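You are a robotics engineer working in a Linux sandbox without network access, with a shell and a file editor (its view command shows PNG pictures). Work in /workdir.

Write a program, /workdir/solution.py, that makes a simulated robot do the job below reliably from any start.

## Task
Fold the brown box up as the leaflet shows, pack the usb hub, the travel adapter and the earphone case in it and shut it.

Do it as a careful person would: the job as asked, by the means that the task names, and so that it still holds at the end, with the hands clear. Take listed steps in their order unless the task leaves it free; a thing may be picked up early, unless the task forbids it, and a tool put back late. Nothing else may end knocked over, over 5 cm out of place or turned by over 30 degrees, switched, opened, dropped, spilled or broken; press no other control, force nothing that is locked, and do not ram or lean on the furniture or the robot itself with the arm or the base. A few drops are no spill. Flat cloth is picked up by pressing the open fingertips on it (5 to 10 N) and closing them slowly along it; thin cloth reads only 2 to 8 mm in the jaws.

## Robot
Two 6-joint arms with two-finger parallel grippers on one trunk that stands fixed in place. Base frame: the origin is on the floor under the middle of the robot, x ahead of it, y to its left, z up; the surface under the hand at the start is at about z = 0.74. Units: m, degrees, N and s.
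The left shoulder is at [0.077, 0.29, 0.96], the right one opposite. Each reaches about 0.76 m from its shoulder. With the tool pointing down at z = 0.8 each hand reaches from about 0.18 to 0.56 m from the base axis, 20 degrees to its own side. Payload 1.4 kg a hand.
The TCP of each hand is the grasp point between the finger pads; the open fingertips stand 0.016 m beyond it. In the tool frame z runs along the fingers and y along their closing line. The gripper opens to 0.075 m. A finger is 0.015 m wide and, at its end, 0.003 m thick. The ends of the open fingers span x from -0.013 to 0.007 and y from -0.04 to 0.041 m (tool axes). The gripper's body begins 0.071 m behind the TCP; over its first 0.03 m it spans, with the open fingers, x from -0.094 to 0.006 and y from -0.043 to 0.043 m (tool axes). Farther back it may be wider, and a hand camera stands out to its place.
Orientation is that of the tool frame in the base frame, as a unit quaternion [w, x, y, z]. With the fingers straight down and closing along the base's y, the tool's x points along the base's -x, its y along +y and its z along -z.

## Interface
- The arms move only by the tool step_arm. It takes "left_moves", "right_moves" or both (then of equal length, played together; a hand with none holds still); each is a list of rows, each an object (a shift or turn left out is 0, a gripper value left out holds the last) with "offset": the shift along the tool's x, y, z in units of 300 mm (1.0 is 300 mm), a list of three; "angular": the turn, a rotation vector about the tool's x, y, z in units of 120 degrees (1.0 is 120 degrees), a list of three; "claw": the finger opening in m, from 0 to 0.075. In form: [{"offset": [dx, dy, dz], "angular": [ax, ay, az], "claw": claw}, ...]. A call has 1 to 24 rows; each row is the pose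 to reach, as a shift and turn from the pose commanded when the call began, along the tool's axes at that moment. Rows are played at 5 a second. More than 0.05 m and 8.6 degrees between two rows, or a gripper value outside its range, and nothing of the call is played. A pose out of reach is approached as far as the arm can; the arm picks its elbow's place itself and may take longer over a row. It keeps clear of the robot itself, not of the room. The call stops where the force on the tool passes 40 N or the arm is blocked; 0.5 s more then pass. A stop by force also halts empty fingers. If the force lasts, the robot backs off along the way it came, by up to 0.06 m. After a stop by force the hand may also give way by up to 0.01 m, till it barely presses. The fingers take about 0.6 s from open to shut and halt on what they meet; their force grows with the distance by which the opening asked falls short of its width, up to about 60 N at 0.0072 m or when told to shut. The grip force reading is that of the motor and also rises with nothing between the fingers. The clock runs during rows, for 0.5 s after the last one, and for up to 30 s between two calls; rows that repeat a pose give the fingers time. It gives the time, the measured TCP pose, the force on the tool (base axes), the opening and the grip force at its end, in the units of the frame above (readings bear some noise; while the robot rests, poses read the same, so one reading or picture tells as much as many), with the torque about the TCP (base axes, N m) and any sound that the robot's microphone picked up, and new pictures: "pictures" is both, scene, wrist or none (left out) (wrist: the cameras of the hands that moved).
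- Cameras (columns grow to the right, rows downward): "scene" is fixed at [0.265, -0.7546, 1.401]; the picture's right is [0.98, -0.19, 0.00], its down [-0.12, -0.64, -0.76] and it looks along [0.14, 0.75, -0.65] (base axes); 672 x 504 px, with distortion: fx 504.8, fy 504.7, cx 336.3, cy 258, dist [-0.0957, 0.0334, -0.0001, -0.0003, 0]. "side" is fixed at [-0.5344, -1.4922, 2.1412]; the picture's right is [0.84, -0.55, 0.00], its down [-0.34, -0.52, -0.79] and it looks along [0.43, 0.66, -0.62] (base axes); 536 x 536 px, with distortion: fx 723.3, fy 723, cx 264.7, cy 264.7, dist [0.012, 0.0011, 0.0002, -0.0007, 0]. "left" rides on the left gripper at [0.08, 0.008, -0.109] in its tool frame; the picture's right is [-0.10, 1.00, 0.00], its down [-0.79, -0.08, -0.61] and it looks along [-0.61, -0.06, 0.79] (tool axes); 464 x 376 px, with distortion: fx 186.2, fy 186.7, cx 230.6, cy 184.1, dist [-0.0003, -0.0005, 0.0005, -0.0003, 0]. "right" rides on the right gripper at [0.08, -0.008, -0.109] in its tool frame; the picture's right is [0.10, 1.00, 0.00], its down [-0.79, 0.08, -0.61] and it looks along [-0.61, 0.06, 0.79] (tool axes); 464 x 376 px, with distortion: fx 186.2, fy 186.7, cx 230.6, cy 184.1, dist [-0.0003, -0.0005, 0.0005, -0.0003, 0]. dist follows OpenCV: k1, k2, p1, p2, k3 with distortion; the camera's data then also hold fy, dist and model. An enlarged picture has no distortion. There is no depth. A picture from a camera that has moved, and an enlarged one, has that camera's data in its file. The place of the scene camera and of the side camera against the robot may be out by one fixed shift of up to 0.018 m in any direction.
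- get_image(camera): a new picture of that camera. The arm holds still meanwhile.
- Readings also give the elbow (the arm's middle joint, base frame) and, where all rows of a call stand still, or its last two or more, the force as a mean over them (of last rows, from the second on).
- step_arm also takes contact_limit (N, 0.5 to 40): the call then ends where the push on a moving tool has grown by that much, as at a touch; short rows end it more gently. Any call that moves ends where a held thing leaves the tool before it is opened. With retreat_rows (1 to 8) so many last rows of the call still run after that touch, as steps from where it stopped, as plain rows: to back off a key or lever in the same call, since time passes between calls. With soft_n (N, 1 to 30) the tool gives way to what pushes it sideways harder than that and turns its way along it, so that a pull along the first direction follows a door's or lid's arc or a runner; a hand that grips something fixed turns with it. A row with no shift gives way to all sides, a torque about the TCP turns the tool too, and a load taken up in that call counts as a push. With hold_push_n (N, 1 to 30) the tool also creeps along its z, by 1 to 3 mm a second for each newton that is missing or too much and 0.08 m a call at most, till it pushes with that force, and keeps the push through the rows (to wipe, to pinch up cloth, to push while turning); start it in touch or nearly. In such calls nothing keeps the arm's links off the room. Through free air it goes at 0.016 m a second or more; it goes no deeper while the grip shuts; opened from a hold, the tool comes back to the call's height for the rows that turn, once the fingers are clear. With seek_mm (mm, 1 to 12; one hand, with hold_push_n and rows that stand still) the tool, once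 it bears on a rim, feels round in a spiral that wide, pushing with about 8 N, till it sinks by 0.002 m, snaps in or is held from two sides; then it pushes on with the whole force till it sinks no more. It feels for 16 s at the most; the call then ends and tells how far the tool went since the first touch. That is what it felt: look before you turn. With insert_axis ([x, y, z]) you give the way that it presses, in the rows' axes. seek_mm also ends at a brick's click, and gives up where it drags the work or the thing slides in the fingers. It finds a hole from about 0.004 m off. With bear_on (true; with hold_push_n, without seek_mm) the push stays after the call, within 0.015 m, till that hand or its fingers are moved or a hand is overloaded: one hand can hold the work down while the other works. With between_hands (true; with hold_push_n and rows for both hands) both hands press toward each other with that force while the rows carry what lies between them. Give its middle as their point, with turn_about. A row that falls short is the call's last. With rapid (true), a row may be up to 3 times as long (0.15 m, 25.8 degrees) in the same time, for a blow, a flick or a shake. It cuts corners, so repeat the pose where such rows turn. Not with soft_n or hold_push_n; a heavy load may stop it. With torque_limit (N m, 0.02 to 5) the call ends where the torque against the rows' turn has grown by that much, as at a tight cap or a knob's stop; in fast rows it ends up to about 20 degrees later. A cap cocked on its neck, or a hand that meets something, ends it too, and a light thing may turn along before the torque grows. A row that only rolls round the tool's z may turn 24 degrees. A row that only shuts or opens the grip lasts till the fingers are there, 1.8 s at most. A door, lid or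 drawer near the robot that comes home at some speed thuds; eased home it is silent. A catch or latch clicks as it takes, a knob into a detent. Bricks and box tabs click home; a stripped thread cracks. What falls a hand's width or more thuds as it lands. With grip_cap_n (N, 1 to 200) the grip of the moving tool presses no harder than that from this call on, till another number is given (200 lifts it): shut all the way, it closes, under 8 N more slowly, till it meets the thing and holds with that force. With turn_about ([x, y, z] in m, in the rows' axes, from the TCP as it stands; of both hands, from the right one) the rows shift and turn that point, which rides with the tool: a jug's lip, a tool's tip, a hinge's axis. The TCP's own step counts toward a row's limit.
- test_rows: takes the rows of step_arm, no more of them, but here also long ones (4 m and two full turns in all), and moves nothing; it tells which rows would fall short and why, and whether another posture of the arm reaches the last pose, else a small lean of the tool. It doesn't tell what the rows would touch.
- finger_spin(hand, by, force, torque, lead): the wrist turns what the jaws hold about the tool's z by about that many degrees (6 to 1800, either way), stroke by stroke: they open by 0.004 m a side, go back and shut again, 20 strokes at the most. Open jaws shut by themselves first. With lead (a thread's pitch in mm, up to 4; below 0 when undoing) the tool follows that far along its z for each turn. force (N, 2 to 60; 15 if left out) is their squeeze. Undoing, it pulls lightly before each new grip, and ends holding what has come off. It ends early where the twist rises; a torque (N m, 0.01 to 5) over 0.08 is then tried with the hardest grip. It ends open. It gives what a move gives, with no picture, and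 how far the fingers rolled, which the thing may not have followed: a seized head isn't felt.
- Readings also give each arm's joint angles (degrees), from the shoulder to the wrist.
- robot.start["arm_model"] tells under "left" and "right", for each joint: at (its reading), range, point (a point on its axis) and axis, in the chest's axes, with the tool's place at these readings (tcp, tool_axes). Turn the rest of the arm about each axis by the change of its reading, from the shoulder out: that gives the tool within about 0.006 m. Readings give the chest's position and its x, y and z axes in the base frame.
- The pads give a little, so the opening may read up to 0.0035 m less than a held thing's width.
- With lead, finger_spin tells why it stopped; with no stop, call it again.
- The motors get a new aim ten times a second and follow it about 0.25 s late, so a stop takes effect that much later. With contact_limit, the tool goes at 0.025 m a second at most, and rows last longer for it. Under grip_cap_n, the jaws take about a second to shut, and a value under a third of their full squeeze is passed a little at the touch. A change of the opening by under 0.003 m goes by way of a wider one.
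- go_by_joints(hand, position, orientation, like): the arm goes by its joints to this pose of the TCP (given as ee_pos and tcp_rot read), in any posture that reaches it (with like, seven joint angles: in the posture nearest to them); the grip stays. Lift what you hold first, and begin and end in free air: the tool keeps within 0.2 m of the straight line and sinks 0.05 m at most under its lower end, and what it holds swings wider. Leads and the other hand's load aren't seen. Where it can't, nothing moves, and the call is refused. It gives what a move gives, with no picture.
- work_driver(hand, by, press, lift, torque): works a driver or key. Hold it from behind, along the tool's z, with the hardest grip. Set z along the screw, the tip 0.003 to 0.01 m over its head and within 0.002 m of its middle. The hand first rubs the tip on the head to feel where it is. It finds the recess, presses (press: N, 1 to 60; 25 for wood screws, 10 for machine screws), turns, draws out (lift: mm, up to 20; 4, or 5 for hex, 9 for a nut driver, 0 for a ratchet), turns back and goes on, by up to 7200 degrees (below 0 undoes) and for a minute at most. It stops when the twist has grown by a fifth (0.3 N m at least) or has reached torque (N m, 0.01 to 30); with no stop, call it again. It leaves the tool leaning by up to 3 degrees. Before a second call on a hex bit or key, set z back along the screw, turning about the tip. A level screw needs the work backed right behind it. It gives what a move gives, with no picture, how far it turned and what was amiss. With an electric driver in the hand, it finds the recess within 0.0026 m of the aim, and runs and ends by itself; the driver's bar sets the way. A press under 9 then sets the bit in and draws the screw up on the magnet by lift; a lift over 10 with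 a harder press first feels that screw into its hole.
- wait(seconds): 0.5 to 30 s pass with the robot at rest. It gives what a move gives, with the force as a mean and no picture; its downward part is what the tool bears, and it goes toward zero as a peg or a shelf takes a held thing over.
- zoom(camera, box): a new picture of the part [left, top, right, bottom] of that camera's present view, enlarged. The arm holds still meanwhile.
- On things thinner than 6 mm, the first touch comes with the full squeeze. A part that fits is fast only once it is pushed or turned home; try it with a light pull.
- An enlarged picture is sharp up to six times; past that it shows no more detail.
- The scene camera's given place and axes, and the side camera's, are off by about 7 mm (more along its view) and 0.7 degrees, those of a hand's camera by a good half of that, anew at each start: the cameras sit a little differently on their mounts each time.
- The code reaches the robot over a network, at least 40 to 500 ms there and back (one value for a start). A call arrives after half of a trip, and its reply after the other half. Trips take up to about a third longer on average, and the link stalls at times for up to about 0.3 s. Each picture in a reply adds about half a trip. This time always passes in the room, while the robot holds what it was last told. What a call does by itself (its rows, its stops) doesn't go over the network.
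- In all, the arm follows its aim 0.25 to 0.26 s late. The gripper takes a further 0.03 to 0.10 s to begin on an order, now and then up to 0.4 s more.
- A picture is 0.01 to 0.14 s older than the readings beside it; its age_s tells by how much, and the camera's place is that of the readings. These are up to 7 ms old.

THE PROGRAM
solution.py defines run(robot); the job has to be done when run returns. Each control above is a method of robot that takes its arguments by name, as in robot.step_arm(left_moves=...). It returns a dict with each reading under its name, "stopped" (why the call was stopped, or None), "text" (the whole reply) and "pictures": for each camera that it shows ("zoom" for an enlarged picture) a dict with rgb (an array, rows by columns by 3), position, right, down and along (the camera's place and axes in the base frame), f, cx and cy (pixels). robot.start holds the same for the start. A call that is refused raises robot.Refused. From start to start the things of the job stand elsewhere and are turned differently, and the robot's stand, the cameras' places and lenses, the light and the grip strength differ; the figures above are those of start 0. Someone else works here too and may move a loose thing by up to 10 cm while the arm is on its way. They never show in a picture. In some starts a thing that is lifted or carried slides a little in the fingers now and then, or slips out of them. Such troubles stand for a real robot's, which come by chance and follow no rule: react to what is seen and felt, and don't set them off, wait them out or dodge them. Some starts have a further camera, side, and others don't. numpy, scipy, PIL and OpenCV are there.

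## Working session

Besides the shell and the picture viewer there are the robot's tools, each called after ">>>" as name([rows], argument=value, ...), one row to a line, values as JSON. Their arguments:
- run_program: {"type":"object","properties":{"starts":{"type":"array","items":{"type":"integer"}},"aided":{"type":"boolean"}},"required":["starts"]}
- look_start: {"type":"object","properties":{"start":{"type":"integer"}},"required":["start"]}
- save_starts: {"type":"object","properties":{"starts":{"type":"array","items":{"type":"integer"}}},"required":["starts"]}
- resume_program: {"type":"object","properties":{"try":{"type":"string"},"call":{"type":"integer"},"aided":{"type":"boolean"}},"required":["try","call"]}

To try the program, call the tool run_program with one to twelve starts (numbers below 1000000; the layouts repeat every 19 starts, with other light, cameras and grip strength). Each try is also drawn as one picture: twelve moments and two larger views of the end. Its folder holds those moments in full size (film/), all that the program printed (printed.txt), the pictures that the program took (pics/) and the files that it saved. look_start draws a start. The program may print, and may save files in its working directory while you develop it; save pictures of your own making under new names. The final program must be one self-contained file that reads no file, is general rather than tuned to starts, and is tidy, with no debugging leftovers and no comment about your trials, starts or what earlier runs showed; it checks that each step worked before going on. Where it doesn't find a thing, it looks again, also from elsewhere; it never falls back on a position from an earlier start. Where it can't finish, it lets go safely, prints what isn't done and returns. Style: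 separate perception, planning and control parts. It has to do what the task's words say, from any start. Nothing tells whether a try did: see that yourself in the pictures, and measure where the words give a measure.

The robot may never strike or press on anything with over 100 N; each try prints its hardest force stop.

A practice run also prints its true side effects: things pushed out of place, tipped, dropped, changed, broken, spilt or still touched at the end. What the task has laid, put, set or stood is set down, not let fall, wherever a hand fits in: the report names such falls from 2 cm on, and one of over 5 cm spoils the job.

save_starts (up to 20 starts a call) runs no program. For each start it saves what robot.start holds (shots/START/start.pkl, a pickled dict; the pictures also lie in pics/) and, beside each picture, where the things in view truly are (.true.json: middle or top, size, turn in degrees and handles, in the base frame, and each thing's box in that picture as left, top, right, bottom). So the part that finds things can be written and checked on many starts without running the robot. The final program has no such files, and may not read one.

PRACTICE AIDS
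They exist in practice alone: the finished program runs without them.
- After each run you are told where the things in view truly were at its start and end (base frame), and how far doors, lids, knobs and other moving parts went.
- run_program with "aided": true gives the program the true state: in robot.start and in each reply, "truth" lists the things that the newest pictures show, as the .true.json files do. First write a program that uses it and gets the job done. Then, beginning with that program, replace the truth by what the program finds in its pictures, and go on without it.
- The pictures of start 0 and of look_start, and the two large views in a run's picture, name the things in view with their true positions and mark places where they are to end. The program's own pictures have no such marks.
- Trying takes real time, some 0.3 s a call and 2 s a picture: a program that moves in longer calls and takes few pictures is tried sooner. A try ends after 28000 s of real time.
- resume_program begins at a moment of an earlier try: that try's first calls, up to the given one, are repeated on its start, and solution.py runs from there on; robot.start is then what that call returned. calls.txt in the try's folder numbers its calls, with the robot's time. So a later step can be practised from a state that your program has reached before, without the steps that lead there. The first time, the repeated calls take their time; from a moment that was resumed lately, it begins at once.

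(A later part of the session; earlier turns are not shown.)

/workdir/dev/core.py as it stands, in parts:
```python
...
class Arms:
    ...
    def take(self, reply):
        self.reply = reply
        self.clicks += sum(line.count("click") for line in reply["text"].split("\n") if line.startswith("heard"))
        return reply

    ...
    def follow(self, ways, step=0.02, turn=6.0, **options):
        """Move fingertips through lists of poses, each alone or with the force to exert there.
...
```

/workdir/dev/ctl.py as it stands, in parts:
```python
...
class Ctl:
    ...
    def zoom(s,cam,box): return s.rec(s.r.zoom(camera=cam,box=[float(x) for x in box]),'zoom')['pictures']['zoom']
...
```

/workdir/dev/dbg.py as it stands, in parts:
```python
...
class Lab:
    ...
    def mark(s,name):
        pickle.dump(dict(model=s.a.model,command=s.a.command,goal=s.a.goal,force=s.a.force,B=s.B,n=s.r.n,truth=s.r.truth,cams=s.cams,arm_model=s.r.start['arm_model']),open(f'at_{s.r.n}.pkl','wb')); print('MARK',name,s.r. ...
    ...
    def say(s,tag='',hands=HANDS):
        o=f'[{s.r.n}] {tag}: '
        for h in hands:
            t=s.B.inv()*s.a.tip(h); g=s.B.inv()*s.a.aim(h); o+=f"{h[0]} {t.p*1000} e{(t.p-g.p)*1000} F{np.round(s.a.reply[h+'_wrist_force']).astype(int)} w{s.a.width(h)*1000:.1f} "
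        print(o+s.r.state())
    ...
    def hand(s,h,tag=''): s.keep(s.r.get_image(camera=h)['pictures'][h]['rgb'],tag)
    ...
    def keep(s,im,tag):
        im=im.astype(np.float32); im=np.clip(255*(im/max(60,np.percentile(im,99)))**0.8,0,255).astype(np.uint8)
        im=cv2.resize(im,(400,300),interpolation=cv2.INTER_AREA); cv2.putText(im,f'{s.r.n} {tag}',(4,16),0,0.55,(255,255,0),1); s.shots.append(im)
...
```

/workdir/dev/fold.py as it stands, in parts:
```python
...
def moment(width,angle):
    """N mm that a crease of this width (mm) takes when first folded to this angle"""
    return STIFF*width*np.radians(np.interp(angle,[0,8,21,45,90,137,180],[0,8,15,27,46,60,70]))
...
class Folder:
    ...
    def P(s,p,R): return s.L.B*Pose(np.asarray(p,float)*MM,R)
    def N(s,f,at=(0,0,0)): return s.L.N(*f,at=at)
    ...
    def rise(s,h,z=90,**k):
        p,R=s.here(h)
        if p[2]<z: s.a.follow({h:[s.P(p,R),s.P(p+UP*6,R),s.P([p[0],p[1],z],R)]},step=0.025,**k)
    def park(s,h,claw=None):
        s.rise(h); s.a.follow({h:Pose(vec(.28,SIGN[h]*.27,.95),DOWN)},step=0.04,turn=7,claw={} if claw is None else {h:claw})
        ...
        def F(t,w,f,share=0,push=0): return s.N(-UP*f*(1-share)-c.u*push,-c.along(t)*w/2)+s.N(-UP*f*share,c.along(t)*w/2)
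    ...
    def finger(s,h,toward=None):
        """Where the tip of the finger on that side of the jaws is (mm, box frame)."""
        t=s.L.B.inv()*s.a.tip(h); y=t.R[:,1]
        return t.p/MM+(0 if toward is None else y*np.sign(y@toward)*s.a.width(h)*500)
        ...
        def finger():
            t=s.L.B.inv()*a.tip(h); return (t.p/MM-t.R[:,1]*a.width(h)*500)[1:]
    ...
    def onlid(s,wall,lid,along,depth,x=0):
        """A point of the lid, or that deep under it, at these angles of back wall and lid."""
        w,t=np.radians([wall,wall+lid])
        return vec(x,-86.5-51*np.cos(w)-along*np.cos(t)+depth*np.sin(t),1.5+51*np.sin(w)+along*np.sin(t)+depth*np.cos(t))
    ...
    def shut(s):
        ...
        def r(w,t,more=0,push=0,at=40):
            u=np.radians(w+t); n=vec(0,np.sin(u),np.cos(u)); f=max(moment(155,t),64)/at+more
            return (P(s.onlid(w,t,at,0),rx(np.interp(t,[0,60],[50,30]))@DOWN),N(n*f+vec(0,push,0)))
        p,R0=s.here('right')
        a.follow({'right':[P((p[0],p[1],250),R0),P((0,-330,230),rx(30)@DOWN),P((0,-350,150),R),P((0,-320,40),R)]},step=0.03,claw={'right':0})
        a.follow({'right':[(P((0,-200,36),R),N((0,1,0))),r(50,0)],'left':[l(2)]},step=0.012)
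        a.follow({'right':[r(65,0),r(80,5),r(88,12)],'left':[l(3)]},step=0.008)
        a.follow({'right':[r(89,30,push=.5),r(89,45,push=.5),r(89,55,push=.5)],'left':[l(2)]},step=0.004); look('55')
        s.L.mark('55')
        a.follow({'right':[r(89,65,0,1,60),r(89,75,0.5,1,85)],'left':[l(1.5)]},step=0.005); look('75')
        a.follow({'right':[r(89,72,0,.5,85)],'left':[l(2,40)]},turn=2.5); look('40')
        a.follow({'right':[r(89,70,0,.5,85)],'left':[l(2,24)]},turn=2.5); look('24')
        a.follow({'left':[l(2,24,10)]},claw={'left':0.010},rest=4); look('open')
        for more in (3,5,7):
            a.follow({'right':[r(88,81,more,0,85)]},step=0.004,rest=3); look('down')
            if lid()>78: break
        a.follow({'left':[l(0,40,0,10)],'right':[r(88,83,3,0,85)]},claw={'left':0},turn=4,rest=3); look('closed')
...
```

>>> resume_program(try="077_start0", call=523, aided=true)

```text
start 0: the program ran to its end; ended at 1293 s after 48 calls; force stops 0; side effects: none; picture: runs/080_start0/film.png
truly, at the start (base frame, m): brown box middle [0.357, -0.037, 0.741], turned 174.0 degrees; usb hub middle [0.577, 0.141, 0.749], turned -31.0 degrees; brown box inside top [0.357, -0.039, 0.743], turned 174.0 degrees; travel adapter middle [0.551, -0.027, 0.754], turned 99.0 degrees; earphone case middle [0.551, -0.166, 0.752], turned 84.0 degrees; brown box right front ear middle [0.262, 0.085, 0.741], turned to -0.0 degrees (shut 90.0, open 0.0); brown box back wall middle [0.346, -0.149, 0.741], turned to -0.0 degrees (shut 90.0, open 0.0); brown box inner wall middle [0.374, 0.131, 0.741], turned to -0.0 degrees (shut 90.0, open 0.0); brown box wall top middle [0.371, 0.103, 0.741], turned to -0.0 degrees (shut 90.0, open 0.0); brown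 box right back ear middle [0.239, -0.138, 0.741], turned to 0.0 degrees (shut 90.0, open 0.0); brown box front wall middle [0.368, 0.074, 0.741], turned to -0.0 degrees (shut 90.0, open 0.0); brown box lid middle [0.335, -0.256, 0.741], turned to 0.0 degrees (shut 90.0, open 0.0); brown box right lid wing middle [0.238, -0.249, 0.741], turned to 0.0 degrees (shut 90.0, open 0.0); brown box right side middle [0.25, -0.027, 0.741], turned to -0.0 degrees (shut 90.0, open 0.0); brown box left back ear middle [0.452, -0.159, 0.741], turned to 0.0 degrees (shut 90.0, open 0.0); brown box left lid wing middle [0.431, -0.269, 0.741], turned to 0.0 degrees (shut 90.0, open 0.0)
truly, at the end (base frame, m): brown box middle [0.4, 0.052, 0.741], turned 173.0 degrees; usb hub middle [0.577, 0.141, 0.749], turned -31.0 degrees; brown box inside top [0.4, 0.051, 0.743], turned 173.0 degrees; travel adapter middle [0.551, -0.027, 0.754], turned 99.0 degrees; earphone case middle [0.554, -0.165, 0.752], turned 88.0 degrees; brown box wall top middle [0.411, 0.135, 0.793], turned to 76.4 degrees (shut 90.0, open 0.0); brown box inner wall middle [0.41, 0.131, 0.769], turned to 102.6 degrees (shut 90.0, open 0.0); brown box front wall middle [0.411, 0.138, 0.767], turned to 89.6 degrees (shut 90.0, open 0.0); brown box right side middle [0.319, 0.063, 0.767], turned to 89.4 degrees (shut 90.0, open 0.0); brown box left side middle [0.482, 0.042, 0.767], turned to 88.9 degrees (shut 90.0, open 0.0); brown box lid flap middle [0.392, -0.017, 0.951], turned to 52.0 degrees (shut 90.0, open 0.0); brown box left lid wing middle [0.465, -0.04, 0.861], turned to 92.8 degrees (shut 90.0, open 0.0); brown box right lid wing middle [0.312, -0.021, 0.861], turned to 86.2 degrees (shut 90.0,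 open 0.0); brown box lid middle [0.387, -0.05, 0.861], turned to 50.1 degrees (shut 90.0, open 0.0); brown box right back ear middle [0.337, -0.024, 0.767], turned to 89.2 degrees (shut 90.0, open 0.0); brown box left back ear middle [0.443, -0.038, 0.768], turned to 88.5 degrees (shut 90.0, open 0.0)
truly, parts that move: brown box right front ear turns from 90 (shut) to 0 (open) degrees: -0 at the start, -0 to 90.1 on the way, 89.6 at the end; brown box back wall turns from 90 (shut) to 0 (open) degrees: -0 at the start, -0.1 to 90.6 on the way, 81.5 at the end; brown box inner wall turns from 90 (shut) to 0 (open) degrees: -0 at the start, -0 to 102.6 on the way, 102.6 at the end; brown box wall top turns from 90 (shut) to 0 (open) degrees: -0 at the start, -0 to 77.1 on the way, 76.4 at the end; brown box right back ear turns from 90 (shut) to 0 (open) degrees: 0 at the start, 0 to 92.7 on the way, 89.2 at the end; brown box front wall turns from 90 (shut) to 0 (open) degrees: -0 at the start, -0 to 90.5 on the way, 89.6 at the end; brown box lid turns from 90 (shut) to 0 (open) degrees: 0 at the start, -2.7 to 84.7 on the way, 50.1 at the end; brown box right lid wing turns from 90 (shut) to 0 (open) degrees: 0 at the start, 0 to 89.5 on the way, 86.2 at the end
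[534] 82: l [-16.1   4.5   4.6] e[ 3.9 -0.5  2.6] F[-3  4 21] w0.0 r [-76.6 -74.5 180.4] e[  6.  -13.8  -4.1] F[ 1 -6 -7] w2.7 box [0.397, 0.05, 0.741] -5 tilt 0 Rbe=93 Lbe=91 bw=85 lid=-3 Rw=88 flap=60
[540] free: l [-17.5   5.3  90.8] e[2.5 0.3 0.8] F[ 1  0 -1] w0.0 r [ -82.4 -170.   206.2] e[-1.3  1.7 -1.1] F[-2 -2  0] w19.5 box [0.397, 0.05, 0.741] -6 tilt 0 Rbe=93 Lbe=91 Rw=86 flap=60
MARK back 540
[549] 55 est 53: l [-0.6 81.9 52.2] e[-0.6 -1.1  0.1] F[ 0  4 18] w0.0 r [ -0.4 -54.4  77. ] e[-0.4  0.6  1. ] F[-3 -3  2] w0.0 box [0.401, 0.048, 0.741] -2 tilt 0 Rbe=93 Lbe=92 bw=91 lid=51 Rw=87 flap=60
MARK 55 549
[551] 75 est 73: l [-0.6 82.  52.1] e[-0.6 -1.   0. ] F[ 0  4 19] w0.0 r [ -0.9 -15.8  74.2] e[ -0.9 -10.1  -1.7] F[-3 -5  3] w0.0 box [0.401, 0.048, 0.741] -2 tilt 0 Rbe=93 bw=91 lid=72 Rw=88 Lw=94 flap=60
[553] 40 est 73: l [ -9.8 106.3   0.9] e[ -9.8  23.3 -51.1] F[2 1 0] w0.0 r [ -3.7 -10.2  75.3] e[-3.7 -3.2 -4.8] F[0 0 0] w0.0 box [0.397, 0.055, 0.741] -2 tilt 0 Rbe=93 bw=90 lid=71 Rw=88 Lw=94 flap=59
[555] 24 est 70: l [-12.2 103.8   8.8] e[-12.2  20.8 -43.2] F[ 2  2 -2] w0.0 r [ -2.5 -11.7  78.9] e[-2.5 -3.7 -4. ] F[-2 -2  1] w0.0 box [0.398, 0.055, 0.741] -2 tilt 0 Rbe=93 bw=90 lid=68 Rw=88 Lw=94 flap=70
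[557] open est 69: l [-12.  101.8  10. ] e[-12.   23.3 -44. ] F[ 1  1 -1] w9.9 r [ -1.4 -12.8  80.8] e[-1.4 -4.7 -2.1] F[-1 -1  1] w0.0 box [0.398, 0.055, 0.741] -3 tilt 0 Rbe=93 bw=90 lid=67 Rw=88 Lw=94 flap=82
[559] down est 80: l [-12.2 104.4   9.3] e[-12.2  25.9 -44.8] F[ 0  2 -2] w9.9 r [-1.8 -9.1 65.6] e[-1.8 -4.3 -3.1] F[ 0 -2  8] w0.0 box [0.398, 0.053, 0.741] -3 tilt 0 Rbe=93 bw=91 lid=79 Rw=88 Lw=94 flap=72
[561] closed est 85: l [ -5.6 103.2  19.1] e[ -5.6  20.2 -32.9] F[0 0 0] w0.0 r [-1.7 -8.  59.7] e[-1.7 -3.6 -6.1] F[ 0 -1  4] w0.0 box [0.398, 0.052, 0.741] -3 tilt 0 Rbe=93 bw=90 lid=84 Rw=88 Lw=94 flap=53
[563] pressed est 86: l [ -5.  105.3  18.5] e[ -5.   22.3 -33.5] F[1 1 1] w0.0 r [-2.2 -8.1 57.7] e[-2.2 -5.7  5.2] F[ 0 -2 10] w0.0 box [0.398, 0.053, 0.741] -3 tilt 0 Rbe=93 bw=91 lid=85 Rw=88 Lw=94 flap=48
MARK pressed 563
[565] right off est 51: box [0.404, 0.066, 0.741] -4 tilt 0 bw=80 lid=58 Rw=86 Lw=94 flap=52
[567] free est 50: box [0.401, 0.052, 0.741] -7 tilt 0 bw=82 lid=59 Rw=87 Lw=93 flap=52
[570] 30 s est -57:  bw~51 box [0.4, 0.052, 0.741] -7 tilt 0 lid=50 Rw=86 Lw=93 flap=52
[571] 30 s:  bw~51 box [0.4, 0.052, 0.741] -7 tilt 0 Rbe=89 lid=50 Rw=86 Lw=93 flap=52
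```

```bash
cd /workdir/dev; python3 - <<'EOF'
s=open('fold.py').read()
i=s.index("        s.L.mark('55')")
s=s[:i]+'''        s.L.mark('55'); s.tuck()
    def tuck(s):
        a=s.a; P=s.P; N=s.N
        def look(t,hs=HANDS): s.L.hand('left',t); s.L.say(t+' est %.0f'%lid(),hs)
        def lid():
            p=s.finger('right'); return 90-np.degrees(np.arctan2(p[2]-52.4,p[1]+86.5))
        def r(w,t,more=0,push=0,at=80):
            u=np.radians(w+t); n=vec(0,np.sin(u),np.cos(u)); f=max(moment(155,t),64)/at+more
            return (P(s.onlid(w,t,at,0),rx(30)@DOWN),N(n*f+vec(0,push,0)))
        RL=rx(-57)@DOWN; R2=rx(-24)@DOWN
        a.follow({'right':[r(89,60,0,1,60),r(89,64,0,1.5,85),r(89,64,0,0,80)]},step=0.005); look('64')
        a.follow({'left':[P((0,83,54),RL),P((0,90,62),RL),P((0,125,64),RL),P((0,125,63),R2)]},step=0.012)
        a.follow({'right':[r(89,73)]},step=0.004); look('73')
        a.follow({'left':[P((0,102,63),R2),(P((0,86,63),R2),N((0,-2,0)))],'right':[r(89,73),r(89,72,.5,1)]},step=0.005); look('half')
        a.follow({'left':[(P((0,72,63),R2),N((0,-3.5,0)))],'right':[r(88,71,1,1.5)]},step=0.004); look('in')
        for more in (3,5,7):
            a.follow({'right':[r(88,82,more,1.5)],'left':[(P((0,72,63),R2),N((0,-3.5,1)))]},step=0.004,rest=3); look('down')
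            if lid()>79.5: break
        a.follow({'left':[P((0,100,68),R2)],'right':[r(89,84,3,.5)]},step=0.008); look('away')
        a.follow({'right':[r(89,91,4,0)]},step=0.004,rest=5); look('pressed')
        s.L.mark('pressed')
        s.rise('right',120); look('right off',[]); s.rise('left',120); look('free',[])
        s.park('right')
        a.take(s.L.r.wait(seconds=30)); look('30 s',[]); s.look('30 s',[],'scene')
'''
open('fold.py','w').write(s)
EOF
cat > exp.py <<'EOF'
from fold import *
@guarded
def run(robot,keep):
    L=Lab(robot,resume='/workdir/runs/080_start0/at_549.pkl'); keep.append(L); a=L.a; s=F=Folder(L); L.r.quiet=('Rfe','Lfe','fw','top','in','Rs','Ls')
    F.tuck()
EOF
```

```text
(no output)
```

>>> resume_program(try="080_start0", call=549, aided=true)

```text
start 0: the program ran to its end; ended at 1296 s after 23 calls; force stops 0; side effects: none; picture: runs/081_start0/film.png
truly, at the start (base frame, m): brown box middle [0.357, -0.037, 0.741], turned 174.0 degrees; usb hub middle [0.577, 0.141, 0.749], turned -31.0 degrees; brown box inside top [0.357, -0.039, 0.743], turned 174.0 degrees; travel adapter middle [0.551, -0.027, 0.754], turned 99.0 degrees; earphone case middle [0.551, -0.166, 0.752], turned 84.0 degrees; brown box right front ear middle [0.262, 0.085, 0.741], turned to -0.0 degrees (shut 90.0, open 0.0); brown box back wall middle [0.346, -0.149, 0.741], turned to -0.0 degrees (shut 90.0, open 0.0); brown box inner wall middle [0.374, 0.131, 0.741], turned to -0.0 degrees (shut 90.0, open 0.0); brown box wall top middle [0.371, 0.103, 0.741], turned to -0.0 degrees (shut 90.0, open 0.0); brown box right back ear middle [0.239, -0.138, 0.741], turned to 0.0 degrees (shut 90.0, open 0.0); brown box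 front wall middle [0.368, 0.074, 0.741], turned to -0.0 degrees (shut 90.0, open 0.0); brown box lid middle [0.335, -0.256, 0.741], turned to 0.0 degrees (shut 90.0, open 0.0); brown box right lid wing middle [0.238, -0.249, 0.741], turned to 0.0 degrees (shut 90.0, open 0.0); brown box right side middle [0.25, -0.027, 0.741], turned to -0.0 degrees (shut 90.0, open 0.0); brown box left back ear middle [0.452, -0.159, 0.741], turned to 0.0 degrees (shut 90.0, open 0.0); brown box left lid wing middle [0.431, -0.269, 0.741], turned to 0.0 degrees (shut 90.0, open 0.0)
truly, at the end (base frame, m): brown box middle [0.4, 0.048, 0.741], turned 178.0 degrees; usb hub middle [0.577, 0.141, 0.749], turned -31.0 degrees; brown box inside top [0.4, 0.046, 0.743], turned 178.0 degrees; travel adapter middle [0.551, -0.027, 0.754], turned 99.0 degrees; earphone case middle [0.554, -0.165, 0.752], turned 88.0 degrees; brown box wall top middle [0.404, 0.131, 0.793], turned to 76.8 degrees (shut 90.0, open 0.0); brown box inner wall middle [0.403, 0.127, 0.769], turned to 102.2 degrees (shut 90.0, open 0.0); brown box front wall middle [0.404, 0.134, 0.767], turned to 89.6 degrees (shut 90.0, open 0.0); brown box lid flap middle [0.403, 0.123, 0.765], turned to 85.6 degrees (shut 90.0, open 0.0); brown box left front ear middle [0.456, 0.129, 0.767], turned to 89.6 degrees (shut 90.0, open 0.0); brown box lid middle [0.4, 0.041, 0.789], turned to 94.3 degrees (shut 90.0, open 0.0); brown box left lid wing middle [0.475, 0.04, 0.769], turned to 93.7 degrees (shut 90.0, open 0.0); brown box left side middle [0.482, 0.044, 0.767], turned to 89.7 degrees (shut 90.0, open 0.0); brown box right lid wing middle [0.322, 0.047, 0.769], turned to 88.0 degrees (shut 90.0, open 0.0); brown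 box right side middle [0.318, 0.051, 0.767], turned to 89.7 degrees (shut 90.0, open 0.0); brown box back wall middle [0.396, -0.04, 0.767], turned to 88.0 degrees (shut 90.0, open 0.0)
truly, parts that move: brown box right front ear turns from 90 (shut) to 0 (open) degrees: -0 at the start, -0 to 90.1 on the way, 89.6 at the end; brown box back wall turns from 90 (shut) to 0 (open) degrees: -0 at the start, -0.1 to 90.6 on the way, 88 at the end; brown box inner wall turns from 90 (shut) to 0 (open) degrees: -0 at the start, -0 to 102.2 on the way, 102.2 at the end; brown box wall top turns from 90 (shut) to 0 (open) degrees: -0 at the start, -0 to 77.1 on the way, 76.8 at the end; brown box right back ear turns from 90 (shut) to 0 (open) degrees: 0 at the start, 0 to 92.7 on the way, 91.7 at the end; brown box front wall turns from 90 (shut) to 0 (open) degrees: -0 at the start, -0 to 90.5 on the way, 89.6 at the end; brown box lid turns from 90 (shut) to 0 (open) degrees: 0 at the start, -2.7 to 94.3 on the way, 94.3 at the end; brown box right lid wing turns from 90 (shut) to 0 (open) degrees: 0 at the start, 0 to 89.5 on the way, 88 at the end
[551] 64 est 64: l [-0.5 81.9 52.1] e[-0.5 -1.1  0.1] F[ 0  4 19] w0.0 r [  3.  -15.1  87.7] e[ 3.   1.  -1.1] F[2 1 1] w0.0 box [0.401, 0.048, 0.741] -2 tilt 0 Rbe=93 bw=90 lid=63 Rw=88 Lw=94 flap=60
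[554] 73 est 71: l [ -2.7 124.4  61.1] e[-2.7 -0.6 -1.9] F[ 0  0 -2] w0.0 r [  1.3 -10.3  79.4] e[1.3 1.  2.2] F[0 0 2] w0.0 box [0.401, 0.048, 0.741] -2 tilt 0 Rbe=93 bw=90 lid=70 Rw=88 Lw=94 flap=60
[556] half est 70: l [ 3.1 89.8 61.8] e[ 3.1  3.8 -1.2] F[ 1  2 -2] w0.0 r [  1.4 -10.2  80.8] e[1.4 1.5 2.2] F[ 2 -2  4] w0.0 box [0.4, 0.049, 0.741] -2 tilt 0 Rbe=93 bw=90 lid=68 Rw=88 Lw=94 flap=74
[558] in est 67: l [ 4.4 71.8 62.5] e[ 4.4 -0.2 -0.5] F[-2  3  0] w0.0 r [  1.4 -12.5  84.5] e[1.4 1.1 3.4] F[1 0 3] w0.0 box [0.4, 0.049, 0.741] -2 tilt 0 Rbe=93 bw=90 lid=66 Rw=88 Lw=94 flap=99
[560] down est 80: l [ 4.  71.  59.6] e[ 4.  -1.  -3.4] F[-2  3 -1] w0.0 r [ 1.1 -8.  66.7] e[1.1 1.5 0.4] F[ 0 -2  6] w0.0 box [0.4, 0.049, 0.741] -2 tilt 0 Rbe=93 bw=89 lid=80 Rw=88 Lw=94 flap=108
[562] away est 87: l [  2.4 102.1  66.9] e[ 2.4  2.1 -1.1] F[ 0 -1 -1] w0.0 r [ 1.5 -8.3 57. ] e[ 1.5 -0.3 -5.2] F[2 0 3] w0.0 box [0.4, 0.049, 0.741] -2 tilt 0 Rbe=92 bw=88 lid=90 Rw=88 Lw=94 flap=90
[564] pressed est 92: l [  0.9 101.9  67.6] e[ 0.9  1.9 -0.4] F[ 0 -1 -1] w0.0 r [ 1.4 -8.7 49.2] e[ 1.4 -1.3 -3.3] F[1 0 8] w0.0 box [0.4, 0.048, 0.741] -2 tilt 0 Rbe=92 bw=88 lid=94 Rw=88 Lw=94 flap=86
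MARK pressed 564
[566] right off est 50: box [0.4, 0.048, 0.741] -2 tilt 0 Rbe=92 bw=88 lid=94 Rw=88 Lw=94 flap=86
[568] free est 50: box [0.4, 0.048, 0.741] -2 tilt 0 Rbe=92 bw=88 lid=94 Rw=88 Lw=94 flap=86
[571] 30 s est -58: box [0.4, 0.048, 0.741] -2 tilt 0 bw=88 lid=94 Rw=88 Lw=94 flap=86
[572] 30 s:  bw~88 box [0.4, 0.048, 0.741] -2 tilt 0 lid=94 Rw=88 Lw=94 flap=86
```

View /workdir/pics/last.png

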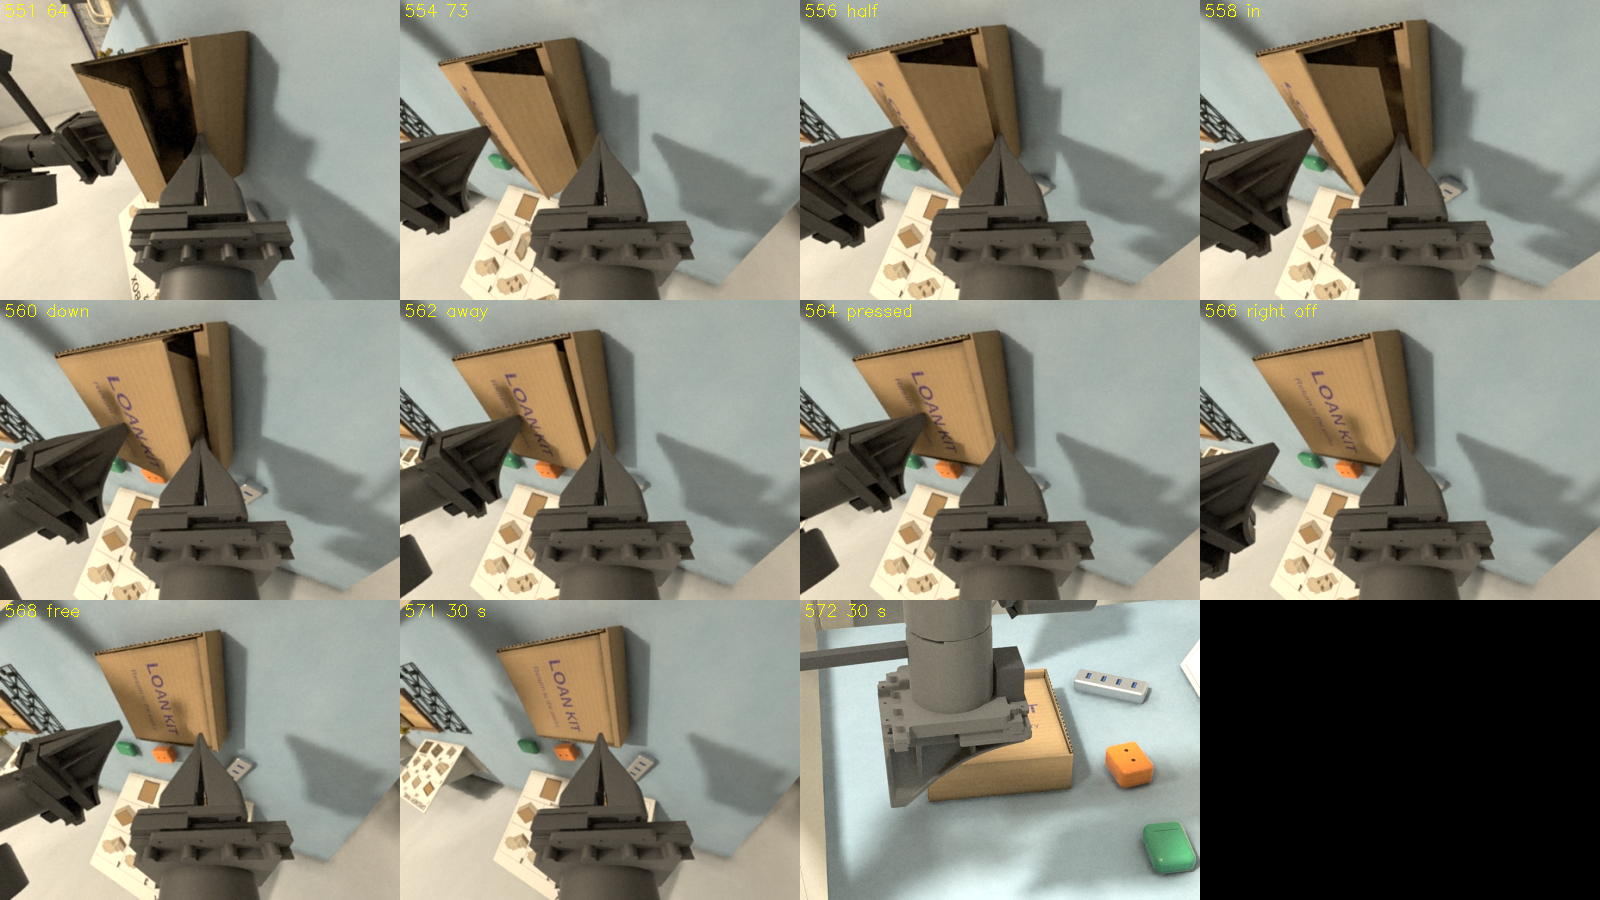

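```bash
cd /workdir/dev; cp fold.py fold_ok1.py; sed -n 25,80p vis.py; cat mkcal.py; cat cl2.py | head -40; cat > exp.py <<'EOF'
import time,os
def run(robot):
    t=time.time(); f=lambda: '%.1f'%(time.time()%10000)
    print('begin',f(),os.getpid()); robot.wait(seconds=20); print('waited',f())
    robot.step_arm(left_moves=[{'offset':[0,0,-0.001*i]} for i in range(24)]); print('moved',f())
    robot.get_image(camera='left'); print('image',f()); robot.zoom(camera='left',box=[0,0,200,150]); print('zoom',f())
    r=robot.step_arm(left_moves=[{'offset':[0,0,0.001]}],pictures='wrist'); print('step+pic',f())
    robot.get_image(camera='scene'); print('scene',f())
EOF
python3 - <<'EOF'
import json,glob,pickle,numpy as np
for s in range(19):
    T={}
    for f in glob.glob(f'/workdir/shots/{s}/pics/*.true.json'):
        for t in json.load(open(f))['things']: T[t['name']]=t
    o=f'{s}: '
    for n,t in T.items():
        if n.startswith('brown box ') : continue
        c=t.get('centre') or t.get('top'); o+=f"{n[:7]} {c[0]:.2f},{c[1]:.2f} {t.get('yaw','')} | " 
    st=pickle.load(open(f'/workdir/shots/{s}/start.pkl','rb'))
    print(o, np.round(st['left_ee_pos'],2), np.round(st['right_ee_pos'],2), 'side' in st['pictures'])
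EOF
```

```text
        x,y=x*g+2*p1*x*y+p2*(r+2*x*x),y*g+p1*(r+2*y*y)+2*p2*x*y
    return np.stack([p['cx']+p['f']*x,p['cy']+p.get('fy',p['f'])*y],-1)
def feats(rgb):
    f=cv2.GaussianBlur(rgb.astype(np.float32),(0,0),0.7)
    return f
def find_edges(f,uv,n,rad):
    t=np.arange(-rad-3,rad+3.01,0.5,dtype=np.float32)
    g=(uv[:,None]+n[:,None]*t[None,:,None]).astype(np.float32)
    h,w=f.shape[:2]; ok=(g[...,0]>0)&(g[...,0]<w-1)&(g[...,1]>0)&(g[...,1]<h-1)
    v=cv2.remap(f,g[...,0],g[...,1],cv2.INTER_LINEAR)
    s=v.sum(-1)+10; br=(v[...,0]-v[...,2])/s
    k=6
    ins=br[:,:-2*k]; out=br[:,2*k:]
    good=(ins>0.12)&(ins<0.36)&(out<0.02)&ok[:,:-2*k]&ok[:,2*k:]
    F=v[...,0]-0.85*v[...,2]
    gr=(F[:,k-2:-k-2]-F[:,k+2:-k+2])/s[:,:-2*k]
    sc=np.where(good,gr*(1-0.3*np.abs(t[k:-k])/rad),0); j=sc.argmax(1); i=np.arange(len(j))
    val=sc[i,j]>0.04
    W=F[i[:,None],j[:,None]+np.arange(2*k+1)]
    fr=np.clip((W-W[:,-2:].mean(1,keepdims=True))/(W[:,:2].mean(1,keepdims=True)-W[:,-2:].mean(1,keepdims=True)+1e-6),-0.2,1.2)
    d=t[j]-0.25+fr.sum(1)*0.5
    return d,val
def fit_cam(p,c,R,B,rads=(30,20,12,6,3,2,2)):
    f=feats(p['rgb']); P=SP@B[1].T+B[0]; N=SN@B[1].T; T=np.cross([0,0,1],N)
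    for rad in rads:
        uv=pix(p,c,R,P); t=pix(p,c,R,P+T*1e-3)-uv; t/=np.linalg.norm(t,axis=1)[:,None]+1e-9
        n=np.c_[-t[:,1],t[:,0]]; n*=np.sign(((pix(p,c,R,P+N*1e-3)-uv)*n).sum(1))[:,None]
        d,ok=find_edges(f,uv,n,rad); ok&=((P-c)@R[:,2])>0.03
        if ok.sum()<10: return None
        m=uv+n*d[:,None]
        for it in range(4):
            u=pix(p,c,R,P); r=((m-u)*n).sum(1)[ok]
            J=np.stack([((pix(p,c+e[:3],Rv(e[3:])@R,P)-u)*n).sum(1)[ok]/1e-5 for e in np.eye(6)*1e-5],1)
            w=1/(1+(r/max(0.4,rad/4))**2)
            H=J.T@(J*w[:,None]); x=np.linalg.solve(H+np.diag([1e4]*3+[1e2]*3)*rad,J.T@(w*r))
            c=c+x[:3]; R=Rv(x[3:])@R
    return dict(c=c,R=R,H=H,r=r,ok=ok,m=m,n=n)
def draw(p,c,R,B,fit=None,k=2):
    im=cv2.resize(np.clip((p['rgb']/255.)**0.7*255,0,255).astype(np.uint8),None,fx=k,fy=k,interpolation=cv2.INTER_CUBIC)
    for u in pix(p,c,R,SP@B[1].T+B[0]):
        if np.abs(u).max()<3000: cv2.circle(im,tuple(np.round((u+.5)*k-.5).astype(int)),1,(255,0,0),-1)
    if fit:
        for u in fit['m'][fit['ok']]: cv2.circle(im,tuple(np.round((u+.5)*k-.5).astype(int)),1,(0,255,0),-1)
    return im
def boxof(r):
    t=[x for x in r['truth'] if x['name']=='brown box'][0]
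    return A(t['centre'][:2]+[0.74]),Rz(t['yaw']-180)
from core import *
import pickle
np.set_printoptions(precision=2,suppress=True,linewidth=200)
D=pickle.load(open('cal.pkl','rb'))
out={}
for run,st in (('007_start0',0),('007_start4',4)):
  s=pickle.load(open(f'../shots/{st}/start.pkl','rb'))
  for h in HANDS:
    m=ArmModel(s['arm_model'][h],vec(0,0,.96)); M=[];C=[]
    for r,p,F,c in D[run,h]:
        C.append(Pose(p['position'],nearest_rotation(np.c_[p['right'],p['down'],p['along']])))
        M.append(Pose(r[h+'_ee_pos'],from_quat(r[h+'_tcp_rot'])).inv()*C[-1])
    m.mount=Pose(np.mean([x.p for x in M],0),nearest_rotation(np.mean([x.R for x in M],0)))
    dat=[]
    for (r,p,F,c),cam in zip(D[run,h],C):
        q=m.solve(cam*m.mount.inv(),c[h][1],m.read_tcp)[0]
        if np.abs(q-c[h][1]).max()>0.1: continue
        q=q-Arms.PLAY*np.clip((c[h][0]-q)/(0.6*Arms.LAG_UP),-1,1)
        dat.append((q,F,np.linalg.cholesky(np.linalg.inv(np.linalg.inv(F['H'])*0.3**2+np.diag([0.0003**2]*3+[0.001**2]*3))).T))
    def res(x):
        o=[]
        for q,F,L in dat:
            c=m.camera(q,x); o.append(L@np.r_[F['c']-c.p,rotvec(F['R']@c.R.T)])
        return np.concatenate(o+[x/m.PRIOR])
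    x=m.errors.copy()
    for it in range(4):
        r=res(x); J=np.stack([(res(x+e)-r)/1e-6 for e in np.eye(len(x))*1e-6],1); x-=np.linalg.lstsq(J,r,rcond=None)[0]
    m.errors=x; q=np.radians(np.array(s[h+'_joint angles'])[JOINTS])
    print(run,h,(res(x)**2).sum()/2,x/m.PRIOR,'start tcp err',(m.true_tcp(q).p-m.read_tcp(q).p)*1000,'cam',x[18:21]*1000,np.sqrt(np.diag(np.linalg.inv(J.T@J)))[18:21]*1000)
    out[st,h]=(x,m.mount)
pickle.dump(out,open('calib.pkl','wb'))
from dbg import *
from scipy.optimize import least_squares
S,M=pickle.load(open('clear2.pkl','rb'))
def frames(m,q):
    tcp,p,a=m.chain(q); T=tcp*TIP
    u=unit(p[3]-p[2])
    return [T,Pose(p[5],np.c_[a[4],cross(a[5],a[4]),a[5]]),Pose(p[4],np.c_[a[4],a[3],cross(a[4],a[3])]),Pose(p[3],np.c_[u,a[3],cross(u,a[3])])]
# link, x,y,z, r, mirrored in y, moves with jaws
SP=[(0,0,0,-5,8,1,1),(0,-10,0,-30,15,1,1),(0,-40,8,-55,18,1,1),(0,-90,8,-62,14,1,1),(0,-5,12,-62,20,1,1),(0,-10,30,-88,22,1,0),(0,0,0,-120,33,0,0),(0,0,0,-160,33,0,0),(0,50,0,-125,10,0,0),(0,90,0,-130,18,0,0),(0,-45,0,-100,20,0,0),
 (1,0,0,0,35,0,0),(1,0,0,36,35,0,0),(2,0,0,0,35,0,0),(2,35,0,0,35,0,0),(3,0,0,0,40,0,0),(3,-60,0,0,35,0,0),(3,-120,0,0,35,0,0),(3,-180,0,0,35,0,0)]
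SP=np.array(SP,float)
def expand(x):
    X=x.reshape(-1,4); m=SP[:,5]>0
    C=np.r_[X[:,:3],X[m,:3]*[1,-1,1]]; return np.r_[SP[:,0],SP[m,0]].astype(int),C,np.r_[X[:,3],X[m,3]],np.r_[SP[:,6],-SP[m,6]]
def pack(L):
    F=[frames(M[h],q) for h,q in L]; return np.array([[f.p for f in x] for x in F])*1000,np.array([[f.R for f in x] for x in F])
def world(x,P,R,w):
    l,C,r,j=expand(x); C=C[None]+(w[:,None]*j[None]/2)[...,None]*vec(0,1,0)
    return P[:,l]+np.einsum('nsij,nsj->nsi',R[:,l],C),r
A=[s for s in S if s[0]!='body' and 'body' not in s[1]]; Bd=[s for s in S if s[0]=='body']
mid=lambda s,h: np.mean([q[h] for q in s[2]],0)
PL=pack([('left',mid(s,'left')) for s in A]); PR=pack([('right',mid(s,'right')) for s in A]); w=np.array([75.*(s[0]=='open') for s in A]); okA=np.array([s[1]=='ok' for s in A])
PB=pack([(list(s[2][0])[0],mid(s,list(s[2][0])[0])) for s in Bd]); okB=np.array([s[1]=='ok' for s in Bd])
def dist(x):
    a,r=world(x[:-3],*PL,w); b,_=world(x[:-3],*PR,w*0)
    d=(np.linalg.norm(a[:,:,None]-b[:,None],axis=-1)-r[:,None]-r[None]).reshape(len(a),-1).min(1)
    c,_=world(x[:-3],*PB,np.zeros(len(okB))); xb,z0,z1=x[-3:]
    dx=c[...,0]-xb; dz=np.maximum(z0-c[...,2],c[...,2]-z1)
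    e=(np.where((dx>0)&(dz>0),np.hypot(dx,dz),np.maximum(dx,dz))-r).min(1)
    return d,e
x0=np.r_[(SP[:,1:5]).ravel(),130,800,880]
def res(x):
    d,e=dist(x); return np.r_[np.where(okA,np.minimum(d,0),d)/3,np.where(okB,np.minimum(e,0),e)/3,(x-x0)/np.r_[np.full(len(x)-3,12),100,100,100]]
if __name__=='__main__':
    r=least_squares(res,x0,loss='soft_l1',max_nfev=40); x=r.x; d,e=dist(x)
    print(np.c_[SP[:,0],x[:-3].reshape(-1,4)],x[-3:])
    for v,o in ((d,okA),(e,okB)): print(np.percentile(v[~o],[0,1,5,25,50,75,95,99,100]),np.sort(v[o])[:8])
    pickle.dump(expand(x[:-3])+(x[-3:],),open('spheres.pkl','wb'))
0: brown b 0.36,-0.04 174.0 | usb hub 0.58,0.14 -31.0 | travel  0.55,-0.03 99.0 | earphon 0.55,-0.17 84.0 |  [0.31 0.13 1.  ] [ 0.3  -0.15  1.  ] True
1: brown b 0.36,-0.10 -175.0 | usb hub 0.55,0.06 100.0 | travel  0.58,0.18 -69.0 | earphon 0.56,-0.27 179.0 | door le 0.09,0.51  |  [0.35 0.5  0.95] [ 0.37 -0.19  0.95] True
2: brown b 0.40,-0.04 -153.0 | usb hub 0.59,0.23 70.0 | travel  0.60,0.04 -133.0 | earphon 0.60,-0.16 119.0 |  [0.26 0.08 1.  ] [ 0.31 -0.12  0.95] True
3: brown b 0.38,0.28 -178.0 | usb hub 0.51,0.24 -107.0 | travel  0.53,0.13 -147.0 | earphon 0.53,0.01 -94.0 |  [0.26 0.3  1.01] [ 0.27 -0.01  0.95] True
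4: brown b 0.39,0.02 -174.0 | usb hub 0.60,0.12 83.0 | travel  0.61,-0.21 64.0 | earphon 0.59,-0.07 -91.0 |  [0.26 0.09 1.  ] [ 0.3  -0.15  0.98] True
5: brown b 0.34,-0.06 -152.0 | usb hub 0.52,0.18 -92.0 | travel  0.54,0.03 -122.0 | earphon 0.53,-0.23 -67.0 |  [0.31 0.11 0.95] [ 0.36 -0.16  0.95] True
6: brown b 0.30,0.00 -157.0 | usb hub 0.51,0.15 61.0 | travel  0.52,0.05 24.0 | earphon 0.59,-0.17 66.0 |  [0.36 0.16 0.95] [ 0.31 -0.12  0.95] True
7: brown b 0.37,0.02 166.0 | usb hub 0.53,0.24 126.0 | travel  0.53,-0.09 -51.0 | earphon 0.53,-0.24 -70.0 |  [0.31 0.13 0.98] [ 0.31 -0.13  0.95] True
8: brown b 0.32,0.00 -169.0 | usb hub 0.47,0.34 60.0 | travel  0.53,0.15 -97.0 | earphon 0.53,-0.10 6.0 |  [0.32 0.24 0.95] [ 0.27 -0.06  0.97] True
9: brown b 0.31,0.00 147.0 | usb hub 0.53,0.10 -177.0 | travel  0.51,-0.04 167.0 | earphon 0.45,-0.27 38.0 |  [0.31 0.13 0.95] [ 0.36 -0.16  0.95] True
10: brown b 0.40,0.05 -162.0 | usb hub 0.60,0.20 95.0 | travel  0.58,0.11 100.0 | earphon 0.59,-0.06 -165.0 |  [0.32 0.23 0.95] [ 0.27 -0.05  0.95] True
11: brown b 0.34,0.01 -173.0 | usb hub 0.57,0.15 -62.0 | travel  0.48,0.31 -91.0 | earphon 0.57,-0.03 65.0 |  [0.34 0.19 0.95] [ 0.32 -0.09  0.95] True
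12: brown b 0.35,0.06 169.0 | usb hub 0.53,0.19 80.0 | travel  0.55,-0.20 -66.0 | earphon 0.52,0.05 -49.0 |  [0.36 0.18 0.95] [ 0.32 -0.08  0.95] True
13: brown b 0.30,0.10 -158.0 | usb hub 0.48,0.27 13.0 | travel  0.51,0.02 -86.0 | earphon 0.52,-0.26 42.0 |  [0.29 0.17 1.  ] [ 0.26 -0.09  1.  ] True
14: brown b 0.38,0.02 -162.0 | usb hub 0.55,-0.07 108.0 | travel  0.56,-0.28 -99.0 | earphon 0.49,-0.25 83.0 | lattice 0.36,-0.55 0.0 |  [0.26 0.07 1.01] [ 0.22 -0.51  0.97] True
15: brown b 0.37,0.15 -161.0 | usb hub 0.51,0.42 18.0 | travel  0.55,0.03 121.0 | earphon 0.52,-0.13 125.0 | lattice 0.36,-0.40 0.0 |  [0.34 0.29 0.95] [ 0.38 -0.44  0.95] True
16: brown b 0.35,-0.10 -168.0 | usb hub 0.51,0.12 -105.0 | travel  0.55,-0.01 177.0 | earphon 0.52,-0.25 -59.0 |  [0.27 0.05 0.97] [ 0.35 -0.18  0.95] True
17: brown b 0.36,0.14 166.0 | usb hub 0.54,0.16 18.0 | travel  0.54,0.07 -134.0 | earphon 0.53,-0.15 -69.0 |  [0.35 0.24 0.97] [ 0.27 -0.05  0.95] True
18: brown b 0.32,0.05 178.0 | usb hub 0.53,0.22 -22.0 | travel  0.52,0.04 -100.0 | earphon 0.53,-0.08 -64.0 |  [0.33 0.22 0.95] [ 0.32 -0.1   0.95] True
```

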